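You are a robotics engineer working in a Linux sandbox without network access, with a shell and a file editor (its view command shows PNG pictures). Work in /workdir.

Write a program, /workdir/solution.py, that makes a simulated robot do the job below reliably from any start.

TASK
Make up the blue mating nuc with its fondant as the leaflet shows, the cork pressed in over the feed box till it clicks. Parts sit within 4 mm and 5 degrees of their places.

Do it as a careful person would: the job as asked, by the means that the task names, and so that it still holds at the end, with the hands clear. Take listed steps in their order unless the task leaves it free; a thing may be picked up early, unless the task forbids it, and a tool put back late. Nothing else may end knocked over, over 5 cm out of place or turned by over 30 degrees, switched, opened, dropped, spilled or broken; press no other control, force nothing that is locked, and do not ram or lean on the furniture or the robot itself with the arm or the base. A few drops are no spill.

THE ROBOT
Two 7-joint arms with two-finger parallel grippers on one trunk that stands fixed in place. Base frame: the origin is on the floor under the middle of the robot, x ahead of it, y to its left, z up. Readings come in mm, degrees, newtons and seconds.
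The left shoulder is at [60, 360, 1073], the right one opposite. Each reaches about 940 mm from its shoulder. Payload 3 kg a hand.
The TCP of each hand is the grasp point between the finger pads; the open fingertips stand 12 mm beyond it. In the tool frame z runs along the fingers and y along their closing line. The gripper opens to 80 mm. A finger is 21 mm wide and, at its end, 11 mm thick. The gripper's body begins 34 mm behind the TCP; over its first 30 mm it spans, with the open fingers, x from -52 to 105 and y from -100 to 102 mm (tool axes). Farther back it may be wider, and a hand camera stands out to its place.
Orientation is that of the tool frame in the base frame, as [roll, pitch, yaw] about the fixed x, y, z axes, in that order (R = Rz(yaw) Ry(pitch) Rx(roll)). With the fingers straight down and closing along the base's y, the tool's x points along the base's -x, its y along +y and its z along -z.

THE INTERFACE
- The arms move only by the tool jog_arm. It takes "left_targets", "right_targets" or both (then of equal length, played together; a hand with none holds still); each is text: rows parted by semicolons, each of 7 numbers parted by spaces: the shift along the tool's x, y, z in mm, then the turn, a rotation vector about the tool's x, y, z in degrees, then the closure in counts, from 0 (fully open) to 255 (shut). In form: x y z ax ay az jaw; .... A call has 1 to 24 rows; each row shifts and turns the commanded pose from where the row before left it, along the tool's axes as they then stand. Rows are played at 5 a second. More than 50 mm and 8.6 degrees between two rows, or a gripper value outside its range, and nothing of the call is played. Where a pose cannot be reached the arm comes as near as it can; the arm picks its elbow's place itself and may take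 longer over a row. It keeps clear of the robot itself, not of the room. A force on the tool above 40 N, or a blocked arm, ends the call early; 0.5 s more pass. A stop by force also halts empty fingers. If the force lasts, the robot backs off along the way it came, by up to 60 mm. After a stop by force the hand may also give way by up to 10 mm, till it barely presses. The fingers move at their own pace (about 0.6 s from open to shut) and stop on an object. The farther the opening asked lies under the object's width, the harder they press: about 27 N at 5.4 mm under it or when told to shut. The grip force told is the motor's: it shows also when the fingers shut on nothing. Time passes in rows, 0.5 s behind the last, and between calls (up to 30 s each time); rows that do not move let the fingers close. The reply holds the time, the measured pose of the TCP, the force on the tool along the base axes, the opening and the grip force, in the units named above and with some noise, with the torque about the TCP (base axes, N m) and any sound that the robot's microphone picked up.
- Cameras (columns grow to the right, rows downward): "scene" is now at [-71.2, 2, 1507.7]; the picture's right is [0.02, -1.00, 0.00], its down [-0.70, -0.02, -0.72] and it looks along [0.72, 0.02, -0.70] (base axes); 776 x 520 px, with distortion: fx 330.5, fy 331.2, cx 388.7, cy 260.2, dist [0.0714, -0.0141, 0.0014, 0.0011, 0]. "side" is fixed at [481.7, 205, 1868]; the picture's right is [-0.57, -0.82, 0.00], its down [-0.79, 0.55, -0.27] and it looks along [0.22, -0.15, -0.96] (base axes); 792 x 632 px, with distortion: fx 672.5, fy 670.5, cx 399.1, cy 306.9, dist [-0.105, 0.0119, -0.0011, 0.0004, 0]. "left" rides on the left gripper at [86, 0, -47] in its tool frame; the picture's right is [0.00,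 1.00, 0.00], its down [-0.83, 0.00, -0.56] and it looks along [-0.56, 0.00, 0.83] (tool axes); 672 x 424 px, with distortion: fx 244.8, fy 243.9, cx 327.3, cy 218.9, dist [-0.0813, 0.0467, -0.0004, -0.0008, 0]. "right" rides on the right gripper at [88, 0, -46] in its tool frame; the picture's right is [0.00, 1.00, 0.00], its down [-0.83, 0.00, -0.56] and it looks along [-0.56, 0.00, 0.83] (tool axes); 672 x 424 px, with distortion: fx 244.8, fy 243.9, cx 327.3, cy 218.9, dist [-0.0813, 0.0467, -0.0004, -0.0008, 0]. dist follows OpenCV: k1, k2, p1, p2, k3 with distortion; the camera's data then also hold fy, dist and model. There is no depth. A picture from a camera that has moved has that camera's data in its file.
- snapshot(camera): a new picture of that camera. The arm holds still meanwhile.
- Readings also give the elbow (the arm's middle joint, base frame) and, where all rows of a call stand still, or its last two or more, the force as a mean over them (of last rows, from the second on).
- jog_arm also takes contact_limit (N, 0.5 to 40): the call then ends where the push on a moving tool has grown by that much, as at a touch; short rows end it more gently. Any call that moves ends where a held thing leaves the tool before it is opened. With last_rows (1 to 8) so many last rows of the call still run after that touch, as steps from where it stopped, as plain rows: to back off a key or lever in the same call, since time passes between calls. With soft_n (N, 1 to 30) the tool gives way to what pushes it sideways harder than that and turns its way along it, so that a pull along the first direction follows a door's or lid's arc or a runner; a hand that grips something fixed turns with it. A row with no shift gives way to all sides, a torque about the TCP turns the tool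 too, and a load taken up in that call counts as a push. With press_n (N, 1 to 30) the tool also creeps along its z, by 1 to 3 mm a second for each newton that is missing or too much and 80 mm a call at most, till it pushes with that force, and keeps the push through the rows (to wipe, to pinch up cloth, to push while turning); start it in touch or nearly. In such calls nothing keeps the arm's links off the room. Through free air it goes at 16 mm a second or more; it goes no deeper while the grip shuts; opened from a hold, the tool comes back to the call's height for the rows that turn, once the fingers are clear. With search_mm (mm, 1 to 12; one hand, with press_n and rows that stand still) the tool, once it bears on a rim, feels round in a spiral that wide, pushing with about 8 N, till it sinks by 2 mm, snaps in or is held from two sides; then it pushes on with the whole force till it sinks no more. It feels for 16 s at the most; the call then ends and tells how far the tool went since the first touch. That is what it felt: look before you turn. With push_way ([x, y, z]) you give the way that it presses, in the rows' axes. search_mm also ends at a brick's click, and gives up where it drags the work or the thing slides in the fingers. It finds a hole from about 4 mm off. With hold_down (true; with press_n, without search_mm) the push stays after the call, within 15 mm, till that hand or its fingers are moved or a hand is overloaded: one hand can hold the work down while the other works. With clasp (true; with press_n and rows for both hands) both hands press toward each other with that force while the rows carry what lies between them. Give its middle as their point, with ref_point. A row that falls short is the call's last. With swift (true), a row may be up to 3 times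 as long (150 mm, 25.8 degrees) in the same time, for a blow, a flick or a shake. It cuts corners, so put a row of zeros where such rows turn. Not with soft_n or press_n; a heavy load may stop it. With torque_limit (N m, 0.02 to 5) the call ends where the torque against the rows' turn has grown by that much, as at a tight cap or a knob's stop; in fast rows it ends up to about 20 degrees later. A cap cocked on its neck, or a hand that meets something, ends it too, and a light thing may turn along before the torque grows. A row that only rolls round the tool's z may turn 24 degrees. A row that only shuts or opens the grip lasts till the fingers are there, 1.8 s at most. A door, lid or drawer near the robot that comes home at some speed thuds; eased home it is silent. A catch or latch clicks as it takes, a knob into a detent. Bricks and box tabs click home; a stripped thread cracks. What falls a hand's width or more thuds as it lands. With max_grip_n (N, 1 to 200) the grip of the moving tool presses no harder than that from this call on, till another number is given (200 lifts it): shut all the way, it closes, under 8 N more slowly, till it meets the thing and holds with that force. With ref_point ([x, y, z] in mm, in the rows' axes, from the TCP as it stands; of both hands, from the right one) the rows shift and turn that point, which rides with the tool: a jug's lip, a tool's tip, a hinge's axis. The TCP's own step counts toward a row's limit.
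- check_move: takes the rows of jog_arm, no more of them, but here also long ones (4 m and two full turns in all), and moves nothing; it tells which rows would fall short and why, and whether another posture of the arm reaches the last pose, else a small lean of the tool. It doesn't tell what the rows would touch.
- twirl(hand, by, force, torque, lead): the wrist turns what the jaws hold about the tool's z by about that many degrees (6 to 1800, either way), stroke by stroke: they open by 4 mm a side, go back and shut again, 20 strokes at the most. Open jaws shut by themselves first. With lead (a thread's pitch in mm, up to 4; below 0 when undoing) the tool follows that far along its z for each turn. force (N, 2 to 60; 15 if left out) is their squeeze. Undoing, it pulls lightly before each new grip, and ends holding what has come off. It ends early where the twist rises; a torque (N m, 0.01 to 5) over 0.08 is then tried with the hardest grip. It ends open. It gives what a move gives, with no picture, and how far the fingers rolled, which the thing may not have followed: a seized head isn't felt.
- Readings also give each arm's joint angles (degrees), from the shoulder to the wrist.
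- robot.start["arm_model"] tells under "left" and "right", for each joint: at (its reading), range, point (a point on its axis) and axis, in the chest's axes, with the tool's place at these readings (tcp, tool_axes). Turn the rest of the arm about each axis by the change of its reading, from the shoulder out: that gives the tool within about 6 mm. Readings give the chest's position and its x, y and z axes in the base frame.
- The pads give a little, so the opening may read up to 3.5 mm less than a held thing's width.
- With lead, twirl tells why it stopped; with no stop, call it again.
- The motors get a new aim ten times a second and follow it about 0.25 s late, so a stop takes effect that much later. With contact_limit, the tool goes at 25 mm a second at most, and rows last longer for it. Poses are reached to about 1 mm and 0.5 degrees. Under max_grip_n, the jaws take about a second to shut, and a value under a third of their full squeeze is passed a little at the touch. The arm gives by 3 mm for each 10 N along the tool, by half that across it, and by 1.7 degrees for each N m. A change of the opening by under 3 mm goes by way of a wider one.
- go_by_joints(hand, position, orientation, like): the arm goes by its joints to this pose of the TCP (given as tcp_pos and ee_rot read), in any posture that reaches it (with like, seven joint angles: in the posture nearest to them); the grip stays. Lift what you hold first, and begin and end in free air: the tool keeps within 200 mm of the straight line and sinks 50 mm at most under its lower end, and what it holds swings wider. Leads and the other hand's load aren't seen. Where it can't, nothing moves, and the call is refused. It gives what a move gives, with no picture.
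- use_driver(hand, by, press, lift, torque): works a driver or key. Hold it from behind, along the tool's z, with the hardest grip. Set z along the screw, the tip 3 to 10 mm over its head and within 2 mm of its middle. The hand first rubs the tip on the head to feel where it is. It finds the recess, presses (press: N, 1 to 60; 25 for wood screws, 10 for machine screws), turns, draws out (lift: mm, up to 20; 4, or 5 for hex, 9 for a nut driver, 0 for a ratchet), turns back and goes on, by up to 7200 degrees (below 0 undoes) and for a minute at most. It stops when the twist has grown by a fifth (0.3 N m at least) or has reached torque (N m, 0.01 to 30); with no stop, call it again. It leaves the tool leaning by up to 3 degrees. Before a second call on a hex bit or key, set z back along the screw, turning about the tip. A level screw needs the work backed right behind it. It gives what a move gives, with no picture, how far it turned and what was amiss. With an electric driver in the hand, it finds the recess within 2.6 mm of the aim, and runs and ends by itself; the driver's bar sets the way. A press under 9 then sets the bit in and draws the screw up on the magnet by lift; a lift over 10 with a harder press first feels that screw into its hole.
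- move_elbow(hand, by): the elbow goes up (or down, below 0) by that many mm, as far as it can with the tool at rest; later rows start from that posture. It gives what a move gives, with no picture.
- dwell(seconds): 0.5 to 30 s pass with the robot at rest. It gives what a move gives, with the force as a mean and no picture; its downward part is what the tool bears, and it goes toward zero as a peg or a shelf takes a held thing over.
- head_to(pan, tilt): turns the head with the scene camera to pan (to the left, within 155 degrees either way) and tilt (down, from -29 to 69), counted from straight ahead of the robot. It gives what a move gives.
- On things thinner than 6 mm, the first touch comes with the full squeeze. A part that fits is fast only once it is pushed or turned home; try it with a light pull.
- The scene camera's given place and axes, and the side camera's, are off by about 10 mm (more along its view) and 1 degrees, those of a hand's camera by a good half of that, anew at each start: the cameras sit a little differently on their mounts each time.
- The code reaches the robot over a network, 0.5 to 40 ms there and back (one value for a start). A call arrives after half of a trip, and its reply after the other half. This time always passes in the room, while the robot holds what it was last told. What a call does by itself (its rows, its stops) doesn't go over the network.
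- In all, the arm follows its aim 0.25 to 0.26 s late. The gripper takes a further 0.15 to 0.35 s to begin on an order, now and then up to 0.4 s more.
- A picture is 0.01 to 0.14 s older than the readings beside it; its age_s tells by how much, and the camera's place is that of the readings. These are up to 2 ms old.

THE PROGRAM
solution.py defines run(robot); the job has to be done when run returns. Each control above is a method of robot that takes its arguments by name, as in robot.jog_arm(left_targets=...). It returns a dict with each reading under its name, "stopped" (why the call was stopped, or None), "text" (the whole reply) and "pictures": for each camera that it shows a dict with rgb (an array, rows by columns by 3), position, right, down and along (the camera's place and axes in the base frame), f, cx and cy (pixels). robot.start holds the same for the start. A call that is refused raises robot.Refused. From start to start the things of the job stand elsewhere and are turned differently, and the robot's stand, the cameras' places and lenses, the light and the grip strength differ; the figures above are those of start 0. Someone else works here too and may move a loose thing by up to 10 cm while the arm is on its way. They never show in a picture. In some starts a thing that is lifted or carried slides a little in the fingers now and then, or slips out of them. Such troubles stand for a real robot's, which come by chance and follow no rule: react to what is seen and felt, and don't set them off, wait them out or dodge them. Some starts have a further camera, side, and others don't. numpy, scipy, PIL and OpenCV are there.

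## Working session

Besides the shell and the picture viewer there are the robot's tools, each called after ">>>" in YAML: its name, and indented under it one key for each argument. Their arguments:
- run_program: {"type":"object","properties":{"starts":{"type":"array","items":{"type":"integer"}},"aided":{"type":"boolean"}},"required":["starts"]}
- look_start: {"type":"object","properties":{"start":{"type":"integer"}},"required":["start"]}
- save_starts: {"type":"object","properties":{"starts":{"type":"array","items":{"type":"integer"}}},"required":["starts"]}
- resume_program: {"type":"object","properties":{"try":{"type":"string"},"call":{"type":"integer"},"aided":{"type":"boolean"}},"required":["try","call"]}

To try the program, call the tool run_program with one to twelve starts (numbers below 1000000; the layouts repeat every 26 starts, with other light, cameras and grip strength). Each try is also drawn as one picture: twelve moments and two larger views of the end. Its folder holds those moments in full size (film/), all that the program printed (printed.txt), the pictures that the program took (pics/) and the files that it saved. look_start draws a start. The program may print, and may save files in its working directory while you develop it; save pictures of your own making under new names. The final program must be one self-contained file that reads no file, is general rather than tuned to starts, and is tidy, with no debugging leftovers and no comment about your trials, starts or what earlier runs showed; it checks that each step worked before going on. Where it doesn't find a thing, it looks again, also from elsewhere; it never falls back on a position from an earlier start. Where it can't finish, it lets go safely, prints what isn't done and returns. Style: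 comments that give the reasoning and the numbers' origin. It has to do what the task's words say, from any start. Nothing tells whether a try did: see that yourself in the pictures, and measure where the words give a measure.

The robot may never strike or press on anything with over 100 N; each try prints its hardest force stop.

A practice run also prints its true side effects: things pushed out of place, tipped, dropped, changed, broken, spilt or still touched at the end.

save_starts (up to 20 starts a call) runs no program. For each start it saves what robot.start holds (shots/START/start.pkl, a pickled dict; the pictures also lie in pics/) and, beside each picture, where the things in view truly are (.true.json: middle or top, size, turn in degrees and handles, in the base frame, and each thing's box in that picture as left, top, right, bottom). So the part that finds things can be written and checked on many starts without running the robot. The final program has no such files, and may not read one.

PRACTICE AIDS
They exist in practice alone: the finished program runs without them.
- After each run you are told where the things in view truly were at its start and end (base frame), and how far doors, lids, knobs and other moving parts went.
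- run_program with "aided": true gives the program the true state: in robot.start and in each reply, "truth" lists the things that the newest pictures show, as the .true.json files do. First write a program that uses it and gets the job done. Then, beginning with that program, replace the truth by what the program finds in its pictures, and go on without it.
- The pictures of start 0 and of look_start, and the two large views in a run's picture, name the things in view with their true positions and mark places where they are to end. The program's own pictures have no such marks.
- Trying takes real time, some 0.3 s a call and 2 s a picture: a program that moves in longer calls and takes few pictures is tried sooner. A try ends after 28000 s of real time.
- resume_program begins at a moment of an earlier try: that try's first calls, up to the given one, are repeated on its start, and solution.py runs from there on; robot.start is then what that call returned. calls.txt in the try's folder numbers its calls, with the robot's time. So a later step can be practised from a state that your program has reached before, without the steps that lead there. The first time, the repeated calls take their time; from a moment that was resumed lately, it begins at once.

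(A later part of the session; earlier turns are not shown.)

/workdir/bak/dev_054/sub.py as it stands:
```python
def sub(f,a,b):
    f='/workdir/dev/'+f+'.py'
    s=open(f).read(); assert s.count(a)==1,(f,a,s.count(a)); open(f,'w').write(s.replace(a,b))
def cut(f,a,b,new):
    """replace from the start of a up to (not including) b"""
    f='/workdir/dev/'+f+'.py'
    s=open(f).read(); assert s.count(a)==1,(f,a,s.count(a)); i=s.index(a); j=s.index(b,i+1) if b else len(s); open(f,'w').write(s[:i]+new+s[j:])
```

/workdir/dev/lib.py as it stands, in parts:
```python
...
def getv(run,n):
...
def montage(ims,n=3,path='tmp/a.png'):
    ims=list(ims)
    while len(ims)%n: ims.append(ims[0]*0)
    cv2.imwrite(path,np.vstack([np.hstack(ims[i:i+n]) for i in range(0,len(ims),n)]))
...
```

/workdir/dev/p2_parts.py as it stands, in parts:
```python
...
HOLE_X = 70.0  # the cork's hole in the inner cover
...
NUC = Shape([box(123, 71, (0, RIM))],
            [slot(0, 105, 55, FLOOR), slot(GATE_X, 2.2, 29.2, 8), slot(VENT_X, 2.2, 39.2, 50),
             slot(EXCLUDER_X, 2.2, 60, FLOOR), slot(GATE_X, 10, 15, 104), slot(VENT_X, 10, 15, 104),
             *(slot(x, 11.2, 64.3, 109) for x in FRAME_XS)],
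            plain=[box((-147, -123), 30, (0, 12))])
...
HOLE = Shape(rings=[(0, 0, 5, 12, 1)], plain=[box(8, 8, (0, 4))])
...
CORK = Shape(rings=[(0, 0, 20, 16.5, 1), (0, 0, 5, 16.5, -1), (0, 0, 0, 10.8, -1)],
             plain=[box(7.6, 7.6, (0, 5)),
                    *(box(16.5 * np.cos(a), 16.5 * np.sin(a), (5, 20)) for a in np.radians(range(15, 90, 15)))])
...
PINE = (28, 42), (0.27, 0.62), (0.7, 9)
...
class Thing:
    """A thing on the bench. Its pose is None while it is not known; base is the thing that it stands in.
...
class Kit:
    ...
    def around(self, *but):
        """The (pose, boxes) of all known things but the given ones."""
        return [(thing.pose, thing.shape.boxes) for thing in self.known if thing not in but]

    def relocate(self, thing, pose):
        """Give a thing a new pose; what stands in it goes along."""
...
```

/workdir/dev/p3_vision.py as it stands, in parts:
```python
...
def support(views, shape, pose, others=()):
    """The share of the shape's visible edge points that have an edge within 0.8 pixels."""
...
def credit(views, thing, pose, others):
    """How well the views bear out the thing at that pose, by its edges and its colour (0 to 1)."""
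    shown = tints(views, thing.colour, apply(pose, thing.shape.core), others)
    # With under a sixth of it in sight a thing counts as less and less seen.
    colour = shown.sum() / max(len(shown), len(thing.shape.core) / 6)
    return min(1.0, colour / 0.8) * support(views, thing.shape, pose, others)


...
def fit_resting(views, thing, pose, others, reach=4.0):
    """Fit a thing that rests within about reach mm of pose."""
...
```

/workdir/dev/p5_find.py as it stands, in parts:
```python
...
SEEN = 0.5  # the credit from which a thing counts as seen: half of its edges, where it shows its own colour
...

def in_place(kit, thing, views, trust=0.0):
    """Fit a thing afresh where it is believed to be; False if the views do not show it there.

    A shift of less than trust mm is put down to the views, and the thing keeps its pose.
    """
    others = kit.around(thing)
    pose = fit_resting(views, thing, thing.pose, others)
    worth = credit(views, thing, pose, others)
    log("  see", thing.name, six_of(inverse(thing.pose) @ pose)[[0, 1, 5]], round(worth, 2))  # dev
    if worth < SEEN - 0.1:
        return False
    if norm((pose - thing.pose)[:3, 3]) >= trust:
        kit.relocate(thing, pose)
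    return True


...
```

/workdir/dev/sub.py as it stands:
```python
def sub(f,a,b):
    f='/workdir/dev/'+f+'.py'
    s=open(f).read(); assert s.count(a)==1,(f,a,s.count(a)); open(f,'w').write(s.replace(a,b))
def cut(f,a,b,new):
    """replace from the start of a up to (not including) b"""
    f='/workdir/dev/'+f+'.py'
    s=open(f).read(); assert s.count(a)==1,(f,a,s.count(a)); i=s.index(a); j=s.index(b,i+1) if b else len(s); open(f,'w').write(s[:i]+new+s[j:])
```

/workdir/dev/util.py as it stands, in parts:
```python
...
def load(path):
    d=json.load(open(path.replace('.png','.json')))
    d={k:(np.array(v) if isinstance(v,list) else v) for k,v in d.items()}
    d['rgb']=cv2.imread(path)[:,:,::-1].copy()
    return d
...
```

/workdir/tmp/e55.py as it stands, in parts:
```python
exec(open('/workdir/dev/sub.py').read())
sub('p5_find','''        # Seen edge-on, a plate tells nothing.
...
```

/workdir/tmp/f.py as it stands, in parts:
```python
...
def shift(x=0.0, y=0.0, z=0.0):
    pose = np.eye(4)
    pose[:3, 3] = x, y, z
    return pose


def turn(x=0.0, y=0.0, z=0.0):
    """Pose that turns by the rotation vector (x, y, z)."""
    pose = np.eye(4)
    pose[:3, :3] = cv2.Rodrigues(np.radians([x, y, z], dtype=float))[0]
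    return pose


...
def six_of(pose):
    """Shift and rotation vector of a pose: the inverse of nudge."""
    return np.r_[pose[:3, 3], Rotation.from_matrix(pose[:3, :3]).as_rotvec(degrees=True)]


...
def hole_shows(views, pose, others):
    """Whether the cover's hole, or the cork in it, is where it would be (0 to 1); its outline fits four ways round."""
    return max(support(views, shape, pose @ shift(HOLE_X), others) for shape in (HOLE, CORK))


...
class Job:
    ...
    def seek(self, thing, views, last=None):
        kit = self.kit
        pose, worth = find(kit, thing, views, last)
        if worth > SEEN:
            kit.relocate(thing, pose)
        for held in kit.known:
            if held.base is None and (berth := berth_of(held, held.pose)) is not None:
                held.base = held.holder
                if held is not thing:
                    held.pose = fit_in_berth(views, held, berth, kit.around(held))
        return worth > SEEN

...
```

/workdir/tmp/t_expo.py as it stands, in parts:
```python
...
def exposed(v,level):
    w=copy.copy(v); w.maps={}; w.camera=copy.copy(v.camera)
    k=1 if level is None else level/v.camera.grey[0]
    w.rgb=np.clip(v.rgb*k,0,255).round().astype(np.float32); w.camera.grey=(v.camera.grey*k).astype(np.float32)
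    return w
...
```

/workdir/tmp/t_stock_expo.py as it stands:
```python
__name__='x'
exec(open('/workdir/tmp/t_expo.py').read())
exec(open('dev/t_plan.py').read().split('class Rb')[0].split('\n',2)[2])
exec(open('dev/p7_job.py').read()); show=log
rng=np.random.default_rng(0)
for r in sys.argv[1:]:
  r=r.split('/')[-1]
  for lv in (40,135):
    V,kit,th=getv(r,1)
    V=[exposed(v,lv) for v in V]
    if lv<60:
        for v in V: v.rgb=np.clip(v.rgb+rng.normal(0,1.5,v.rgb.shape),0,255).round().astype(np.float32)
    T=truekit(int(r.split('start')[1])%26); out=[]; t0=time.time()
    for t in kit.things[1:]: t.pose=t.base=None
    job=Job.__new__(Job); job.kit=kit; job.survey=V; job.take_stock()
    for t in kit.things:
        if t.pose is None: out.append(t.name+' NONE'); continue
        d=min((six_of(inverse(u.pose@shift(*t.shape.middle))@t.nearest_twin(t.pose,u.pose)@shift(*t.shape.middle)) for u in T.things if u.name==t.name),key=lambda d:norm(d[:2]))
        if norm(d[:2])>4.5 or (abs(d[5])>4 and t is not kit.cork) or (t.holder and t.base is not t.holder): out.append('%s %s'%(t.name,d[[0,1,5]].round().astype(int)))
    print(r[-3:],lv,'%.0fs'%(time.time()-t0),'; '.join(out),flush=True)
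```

```bash
cd /workdir && export OMP_NUM_THREADS=1 && head -32 runs/054_start284/log.txt | cut -c1-150 | grep -v "^  at"; grep -h "found nuc" runs/05[0-4]_*/log.txt runs/04*/log.txt | awk '{print $NF}' | sort -n | uniq -c | head -12 | tr '\n' ';'; cat > tmp/a284.py <<'EOF'
__name__='x'
exec(open('/workdir/tmp/t_expo.py').read())
V,kit,th=getv('054_start284',1)
print([v.camera.grey for v in V])
ims=[]
for lv in (None,135):
    W=[exposed(v,lv) for v in V]
    for pose in (kit.nuc.pose,kit.nuc.pose@turn(z=180)):
        p=fit_resting(W,kit.nuc,pose,[])
        print(lv,six_of(p)[[0,1,5]],[(round(credit([w],kit.nuc,p,[]),2),round(support([w],NUC,p),2)) for w in W],round(credit(W,kit.nuc,p,[]),2))
    ims+=[np.clip(w.rgb,0,255).astype(np.uint8)[:,:,::-1] for w in W]
montage(ims,2)
EOF
python3 tmp/a284.py
```

```text
nuc [624.5 140.2 740.   -0.   -0.  -91.2] 0.67
cal [625.  139.7 740.   -0.   -0.  -91.4] [array([-0.9, -1.4, -4.1, -0.3, -0. ,  0.2]), array([ 0.2,  5.8,  2.7,  0.2, -0.7,  0.7])] 0.840452261306532
  found nuc [626.4 142.1 -89.3] 0.42
  found roof [868.3 326.2  92.7] 0.54
  found inner cover [ 833.5 -175.4   69.9] 0.55
  found comb frame [636.6 501.2 100.3] 0.93
  found comb frame [645.1 456.9 100.2] 0.82
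  found comb frame [652.9 412.5 100.3] 0.71
  found comb frame [660.9 368.7 100.3] 0.69
  found frame stand [648.6 435.9 100.4] 1.23
  found feed box [649.4 -53.8  98.2] 0.53
  found queen excluder [803.2  91.9  86.5] 0.54
  found entrance gate [804.4 133.7  91.6] 0.53
  found slotted block [799.5  88.4  88.5] 0.82
  found vent screen [799.8  34.4  88.3] 0.65
  found fondant block [ 684.9 -152.4   17.5] 0.58
  found fondant block [ 593.7 -169.    40.7] 0.5
  found cork [ 670.6 -224.1    0. ] 1.0
   [v1]
  found fondant block [ 588.1 -171.8   40.9] 0.8
      2 0.02;      2 0.03;      1 0.2;      1 0.42;      1 0.49;      1 0.53;      2 0.54;      6 0.55;      7 0.56;      5 0.57;     13 0.58;      7 0.59;[array([90.39, 81.9 , 77.89], dtype=float32), array([74.3 , 73.47, 73.28], dtype=float32)]
None [626.47 142.16 -89.29] [(np.float64(0.42), np.float64(0.42)), (np.float64(0.42), np.float64(0.42))] 0.42
None [626.66 141.94  90.59] [(np.float64(0.37), np.float64(0.37)), (np.float64(0.34), np.float64(0.34))] 0.36
135 [626.53 142.15 -89.28] [(np.float64(0.46), np.float64(0.46)), (np.float64(0.44), np.float64(0.44))] 0.45
135 [626.74 141.83  90.62] [(np.float64(0.41), np.float64(0.41)), (np.float64(0.4), np.float64(0.4))] 0.41
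```

View /workdir/tmp/a.png

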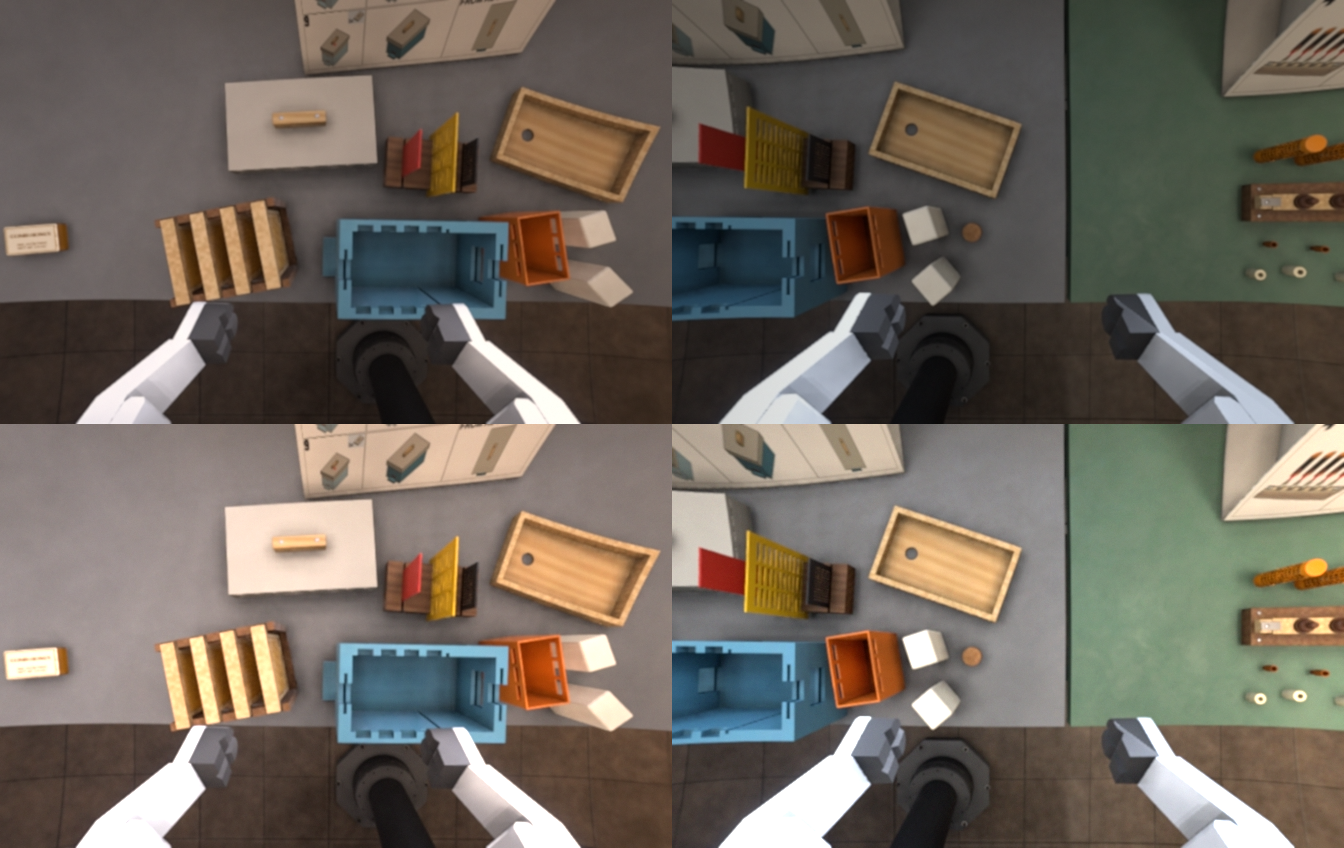

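```bash
cd /workdir && grep -n "HOLE\b" dev/p*.py; cat dev/p5b_fallen.py | sed -n 60,125p; echo; grep -h "found nuc" runs/0[2-5]*/log.txt | sed 's/[][]/ /g' | awk '$5>0 && $5<180' | head; echo; grep -h "found nuc" runs/0[3-5]*/log.txt | awk '{print $NF}' | sort -n | awk '{a[NR]=$1} END{print NR, a[int(NR*.02)], a[int(NR*.1)], a[int(NR*.25)], a[int(NR*.5)], a[int(NR*.9)]}'
```

```text
dev/p2_parts.py:37:HOLE = Shape(rings=[(0, 0, 5, 12, 1)], plain=[box(8, 8, (0, 4))])
dev/p5b_fallen.py:105:    return max(support(views, shape, pose @ shift(HOLE_X), others) for shape in (HOLE, CORK))
    grid, values = likelihood(kit, thing, views)
    if not len(likely := grid[values > 0.1]):
        return
    values = np.pad(values, 1, constant_values=-1)
    ways = np.array([way for way in itertools.product((-1, 0, 1), repeat=3) if any(way)])
    shell = shape.middle + ways * (shape.size / 2 + 10)

    def lookup(places):
        cell = np.clip(((places - grid[0, 0, 0]) / CELL + 1.5).astype(int), 0, np.array(values.shape) - 1)
        return values[cell[..., 0], cell[..., 1], cell[..., 2]]

    def colour(poses):
        """The colour has to fill the thing and end round it; and what has fallen lies low, and mostly flat."""
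        inside, outside = apply_all(poses, shape.core[:60]), apply_all(poses, shell)
        rest = flatness(poses) / 10 - (inside[..., 2].mean(1) - TABLE) / 500
        return lookup(inside).mean(1) - np.maximum(lookup(outside), 0).mean(1) + rest

    def edges(blur):
        few = np.linspace(0, len(shape.points) - 1, 70).astype(int)
        grains = [(view, view.grain(blur) + directions(view.tint(thing.colour), blur) / 2) for view in views]
        return lambda poses: colour(poses) / 2 + np.mean([view.agreement(shape, few, poses, grain)
                                                          for view, grain in grains], 0)

    flat = poses_of(Rotation.from_euler("z", dice.uniform(0, 7, (6000, 1)))) @ dice.choice(SQUARE, 6000)
    poses = np.concatenate([flat, poses_of(Rotation.from_quat(dice.normal(size=(6000, 4))))])
    poses[:, :3, 3] = dice.choice(likely, 12000) - np.einsum("nij,nj->ni", poses[:, :3, :3], dice.choice(shape.core, 12000))
    poses = climb(shape, poses, colour, [12] * 4, dice)[:2000]
    poses = distinct(shape, climb(shape, poses, colour, np.linspace(10, 2, 50), dice), 12, 200)
    poses = distinct(shape, climb(shape, poses, edges(4.0), np.linspace(5, 1, 40), dice), 8, 5)
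    # A thing fills about the same space turned over or end for end, so each is tried those ways too.
    flips = SQUARE[np.abs(np.abs(SQUARE[:, :3, :3]) @ shape.size - shape.size).max(1) < 35]
    pivot = shift(*shape.points.mean(0))
    flips, fine = pivot @ flips @ inverse(pivot), edges(1.5)
    for pose in poses:
        yield from climb(shape, pose @ flips, fine, np.linspace(3, 0.5, 60), dice)[:4]


def handle_shows(views, pose, others):
    """Whether there is wood wherever the roof's handle would be in sight (-1 to 1); its white edges tell too little."""
    shown = tints(views, PINE, apply(pose, HANDLE.core), [*others, (pose, ROOF.boxes[:-1])])
    return (2 * shown.sum() - len(shown)) / (len(shown) + 30)


def hole_shows(views, pose, others):
    """Whether the cover's hole, or the cork in it, is where it would be (0 to 1); its outline fits four ways round."""
    return max(support(views, shape, pose @ shift(HOLE_X), others) for shape in (HOLE, CORK))


def find_fallen(kit, thing, views):
    """The pose of a thing that is astray, and its credit."""
    shape, others, fits = thing.shape, kit.around(thing), [(0.0, None, 0.0)]
    for pose in rough_poses(kit, thing, views):
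        pose = refine(views, shape, pose, pose @ shift(*shape.middle), [4] * 6, others, (4, 3, 2, 1.5, 1.5))
        core = apply(pose, shape.core)
        buried = sum(other.shape.contains(apply(inverse(other.pose), core)) for other in kit.known if other is not thing)
        if np.mean(buried + (core[:, 2] < TABLE - 3)) < 0.15:
            worth = credit(views, thing, pose, others)
            # Where the views leave a doubt, lying level is likelier than not, and right way up than upside down.
            rank = worth + support(views, shape, pose, others) + flatness(pose) / 8 + pose[2, 2] / 50
            # It has to rest on something, neither floating nor sunk in by more than the 1.5 mm that a fit errs.
            rank -= np.clip(abs(room(pose, shape.boxes, [*others, BENCH_TOP])) - 1.5, 0, 5) / 16
            rank += handle_shows(views, pose, others) / 3 if thing is kit.roof else 0
            rank += hole_shows(views, pose, kit.around(thing, kit.cork)) / 2 if thing is kit.cover else 0
            # Of the turns that leave it the same, the one whose sides stand upright suits the fingers.
            fits.append((rank, min(pose @ thing.twins, key=lambda twin: abs(twin[2, 1])), worth))
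    return max(fits, key=lambda fit: fit[0])[1:]

  found nuc  636.9 148.8  83.4  0.73
  found nuc  636.9 148.7  83.4  0.71
  found nuc  637.  148.8  83.4  0.71
  found nuc  637.  148.8  83.4  0.71
  found nuc  637.1 148.8  83.3  0.72
  found nuc  636.9 148.5  83.4  0.72
  found nuc  636.9 148.7  83.4  0.71
  found nuc  637.  148.7  83.4  0.73

438 0.42 0.57 0.65 0.76 0.89
```

```bash
cd /workdir && export OMP_NUM_THREADS=1 && cat > tmp/t_flip.py <<'EOF'
exec(open('/workdir/dev/lib.py').read())
runs=[r for r in pickle.load(open('tmp/by_grey.pkl','rb')) if int(r[:3])>=36]+[f.split('/')[1] for f in glob.glob('runs/054_*')]
A=[]
for r in runs:
    V,kit,th=getv(r,1); t=kit.cover
    if t.pose is None: continue
    o=kit.around(t)
    a,b=[credit(V,t,fit_resting(V,t,p,o),o) for p in (t.pose,t.pose@turn(z=180))]
    h=[support(V,HOLE,fit_resting(V,Thing('h',HOLE,PINE),p@shift(HOLE_X),[],3) if 0 else p@shift(HOLE_X),o) for p in (t.pose,t.pose@turn(z=180))]
    A.append((a-b,r,a,b,*h))
A.sort()
for x in A[:14]: print(x[1],np.round(x[2:],2).tolist())
print(len(A),np.percentile([x[0] for x in A],[10,50,90]).round(3).tolist())
EOF
python3 tmp/t_flip.py
```

```text
054_start284 [0.55, 0.53, 0.61, 0.05]
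051_start250 [0.75, 0.74, 0.81, 0.14]
040_start205 [0.74, 0.72, 0.66, 0.12]
041_start219 [0.82, 0.8, 0.73, 0.18]
042_start231 [0.79, 0.76, 0.68, 0.08]
046_start234 [0.59, 0.56, 0.68, 0.18]
040_start209 [0.77, 0.74, 0.85, 0.1]
042_start232 [0.71, 0.67, 0.69, 0.14]
036_start167 [0.87, 0.83, 0.88, 0.18]
042_start225 [0.83, 0.79, 0.69, 0.2]
054_start280 [0.62, 0.58, 0.66, 0.1]
037_start178 [0.81, 0.76, 0.74, 0.14]
052_start255 [0.64, 0.6, 0.64, 0.09]
050_start235 [0.61, 0.56, 0.65, 0.09]
102 [0.043, 0.066, 0.082]
```

```bash
cd /workdir && export OMP_NUM_THREADS=1 && python3 - <<'EOF'
exec(open('/workdir/dev/sub.py').read())
hole='''def hole_shows(views, pose, others):
    """Whether the cover's hole, or the cork in it, is where it would be (0 to 1); its outline fits four ways round."""
    return max(support(views, shape, pose @ shift(HOLE_X), others) for shape in (HOLE, CORK))


'''
sub('p5b_fallen',hole,'')
sub('p5_find','''def in_place(kit''',hole+'''def right_way_round(kit, thing, pose, views):
    """The pose, or the same end for end: from afar the nuc and the cover fit nearly as well either way."""
    turned = pose @ turn(z=180)
    if thing is kit.nuc and pose[:3, 0] @ thing.pose[:3, 0] < 0:
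        return turned  # close views have told its ends apart, and a push does not swing it right round
    if thing is kit.cover:
        # A hole in sight gives about 0.7 and bare wood 0.1; a hidden end gives 0, which must not count against it.
        here, there = (hole_shows(views, way, kit.around(thing, kit.cork)) for way in (pose, turned))
        return turned if there > here + 0.3 else pose
    return pose


def in_place(kit''')
sub('p7_job','''        if worth > SEEN:
            kit.relocate(thing, pose)
        for held''','''        if worth > SEEN:
            kit.relocate(thing, right_way_round(kit, thing, pose, views))
        for held''')
EOF
python3 tmp/t_stock_expo.py runs/054_start284; cat > tmp/t_flip2.py <<'EOF'
exec(open('/workdir/dev/lib.py').read())
runs=[r for r in pickle.load(open('tmp/by_grey.pkl','rb')) if int(r[:3])>=36]+[f.split('/')[1] for f in glob.glob('runs/054_*')]
kept=cured=n=0
for r in runs:
  for f in sorted(glob.glob(f'runs/{r}/v*_stock.pkl'))[:2]:
    V,kit,th=getv(r,f.split('/v')[-1][:3]); t=kit.cover
    if t.pose is None or t.placed or t.pose[2,2]<0.99: continue
    n+=1
    a=right_way_round(kit,t,t.pose,V); b=right_way_round(kit,t,t.pose@turn(z=180),V)
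    ok=a[:3,0]@t.pose[:3,0]>0; cu=b[:3,0]@t.pose[:3,0]>0
    kept+=ok; cured+=cu
    if not ok or not cu: print(f,ok,cu)
print(n,'surveys; right pose kept',kept,'; flipped pose cured',cured)
EOF
python3 tmp/t_flip2.py
```

```text
284 40 15s feed box NONE; queen excluder [-1  4  1]; fondant block NONE
284 135 15s nuc [-1  5  0]; inner cover [-2  6 -1]; feed box [-3 -4 -1]; fondant block NONE
119 surveys; right pose kept 119 ; flipped pose cured 119
```

```bash
cd /workdir && python3 dev/final.py && python3 tmp/unused.py solution.py; python3 -c "import ast;ast.parse(open('solution.py').read())"; grep -n "# dev\|log(\|show(\|open(\|pickle\|FIRST" solution.py; diff bak/final_052.py solution.py; cp solution.py bak/final_055.py; mkdir -p bak/dev_055 && cp dev/*.py dev/*.sh bak/dev_055/
```

```text
2206 lines; longest 128
[]
543:        logs = np.log(colours + 1)
577:            self.maps[blur] = directions(np.log(self.rgb + 15), blur)
273a274
> GLARING_PINE = (33, 90), (0.13, 0.45), (0.7, 9)  # a bright camera cuts off its red, which leaves it yellower and paler
469a471,479
> def in_ranges(hsv, colour):
>     """Which pixels lie in one of the colour's sets of ranges."""
>     marked = np.zeros(hsv.shape[:2], bool)
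>     for low, high in np.reshape(colour, (-1, 3, 2)).transpose(0, 2, 1):
>         hsv[..., 0] = low[0] + (hsv[..., 0] - low[0]) % 360
>         marked |= ((hsv >= low) & (hsv <= high)).all(2)
>     return marked
> 
> 
542,546c552,558
<             hsv = cv2.cvtColor(cv2.GaussianBlur(self.rgb, (0, 0), 0.7) / self.camera.grey, cv2.COLOR_RGB2HSV)
<             self.maps[colour] = np.zeros(hsv.shape[:2], np.float32)
<             for low, high in np.reshape(colour, (-1, 3, 2)).transpose(0, 2, 1):
<                 hsv[..., 0] = low[0] + (hsv[..., 0] - low[0]) % 360
<                 self.maps[colour][((hsv >= low) & (hsv <= high)).all(2)] = 1
---
>             smooth = cv2.GaussianBlur(self.rgb, (0, 0), 0.7)
>             hsv = cv2.cvtColor(smooth / self.camera.grey, cv2.COLOR_RGB2HSV)
>             marked = in_ranges(hsv, colour)
>             if colour[:3] == PINE:
>                 # Red is at the sensor's 255, give or take the grain; on something white, blue would be there too.
>                 marked |= in_ranges(hsv, GLARING_PINE) & (smooth[..., 0] > 248) & (smooth[..., 2] < 245)
>             self.maps[colour] = marked.astype(np.float32)
1108a1121,1137
> def hole_shows(views, pose, others):
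>     """Whether the cover's hole, or the cork in it, is where it would be (0 to 1); its outline fits four ways round."""
>     return max(support(views, shape, pose @ shift(HOLE_X), others) for shape in (HOLE, CORK))
> 
> 
> def right_way_round(kit, thing, pose, views):
>     """The pose, or the same end for end: from afar the nuc and the cover fit nearly as well either way."""
>     turned = pose @ turn(z=180)
>     if thing is kit.nuc and pose[:3, 0] @ thing.pose[:3, 0] < 0:
>         return turned  # close views have told its ends apart, and a push does not swing it right round
>     if thing is kit.cover:
>         # A hole in sight gives about 0.7 and bare wood 0.1; a hidden end gives 0, which must not count against it.
>         here, there = (hole_shows(views, way, kit.around(thing, kit.cork)) for way in (pose, turned))
>         return turned if there > here + 0.3 else pose
>     return pose
> 
> 
1300,1304d1328
< def hole_shows(views, pose, others):
<     """Whether the cover's hole, or the cork in it, is where it would be (0 to 1); its outline fits four ways round."""
<     return max(support(views, shape, pose @ shift(HOLE_X), others) for shape in (HOLE, CORK))
< 
< 
1677c1701
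<             kit.relocate(thing, pose)
---
>             kit.relocate(thing, right_way_round(kit, thing, pose, views))
```

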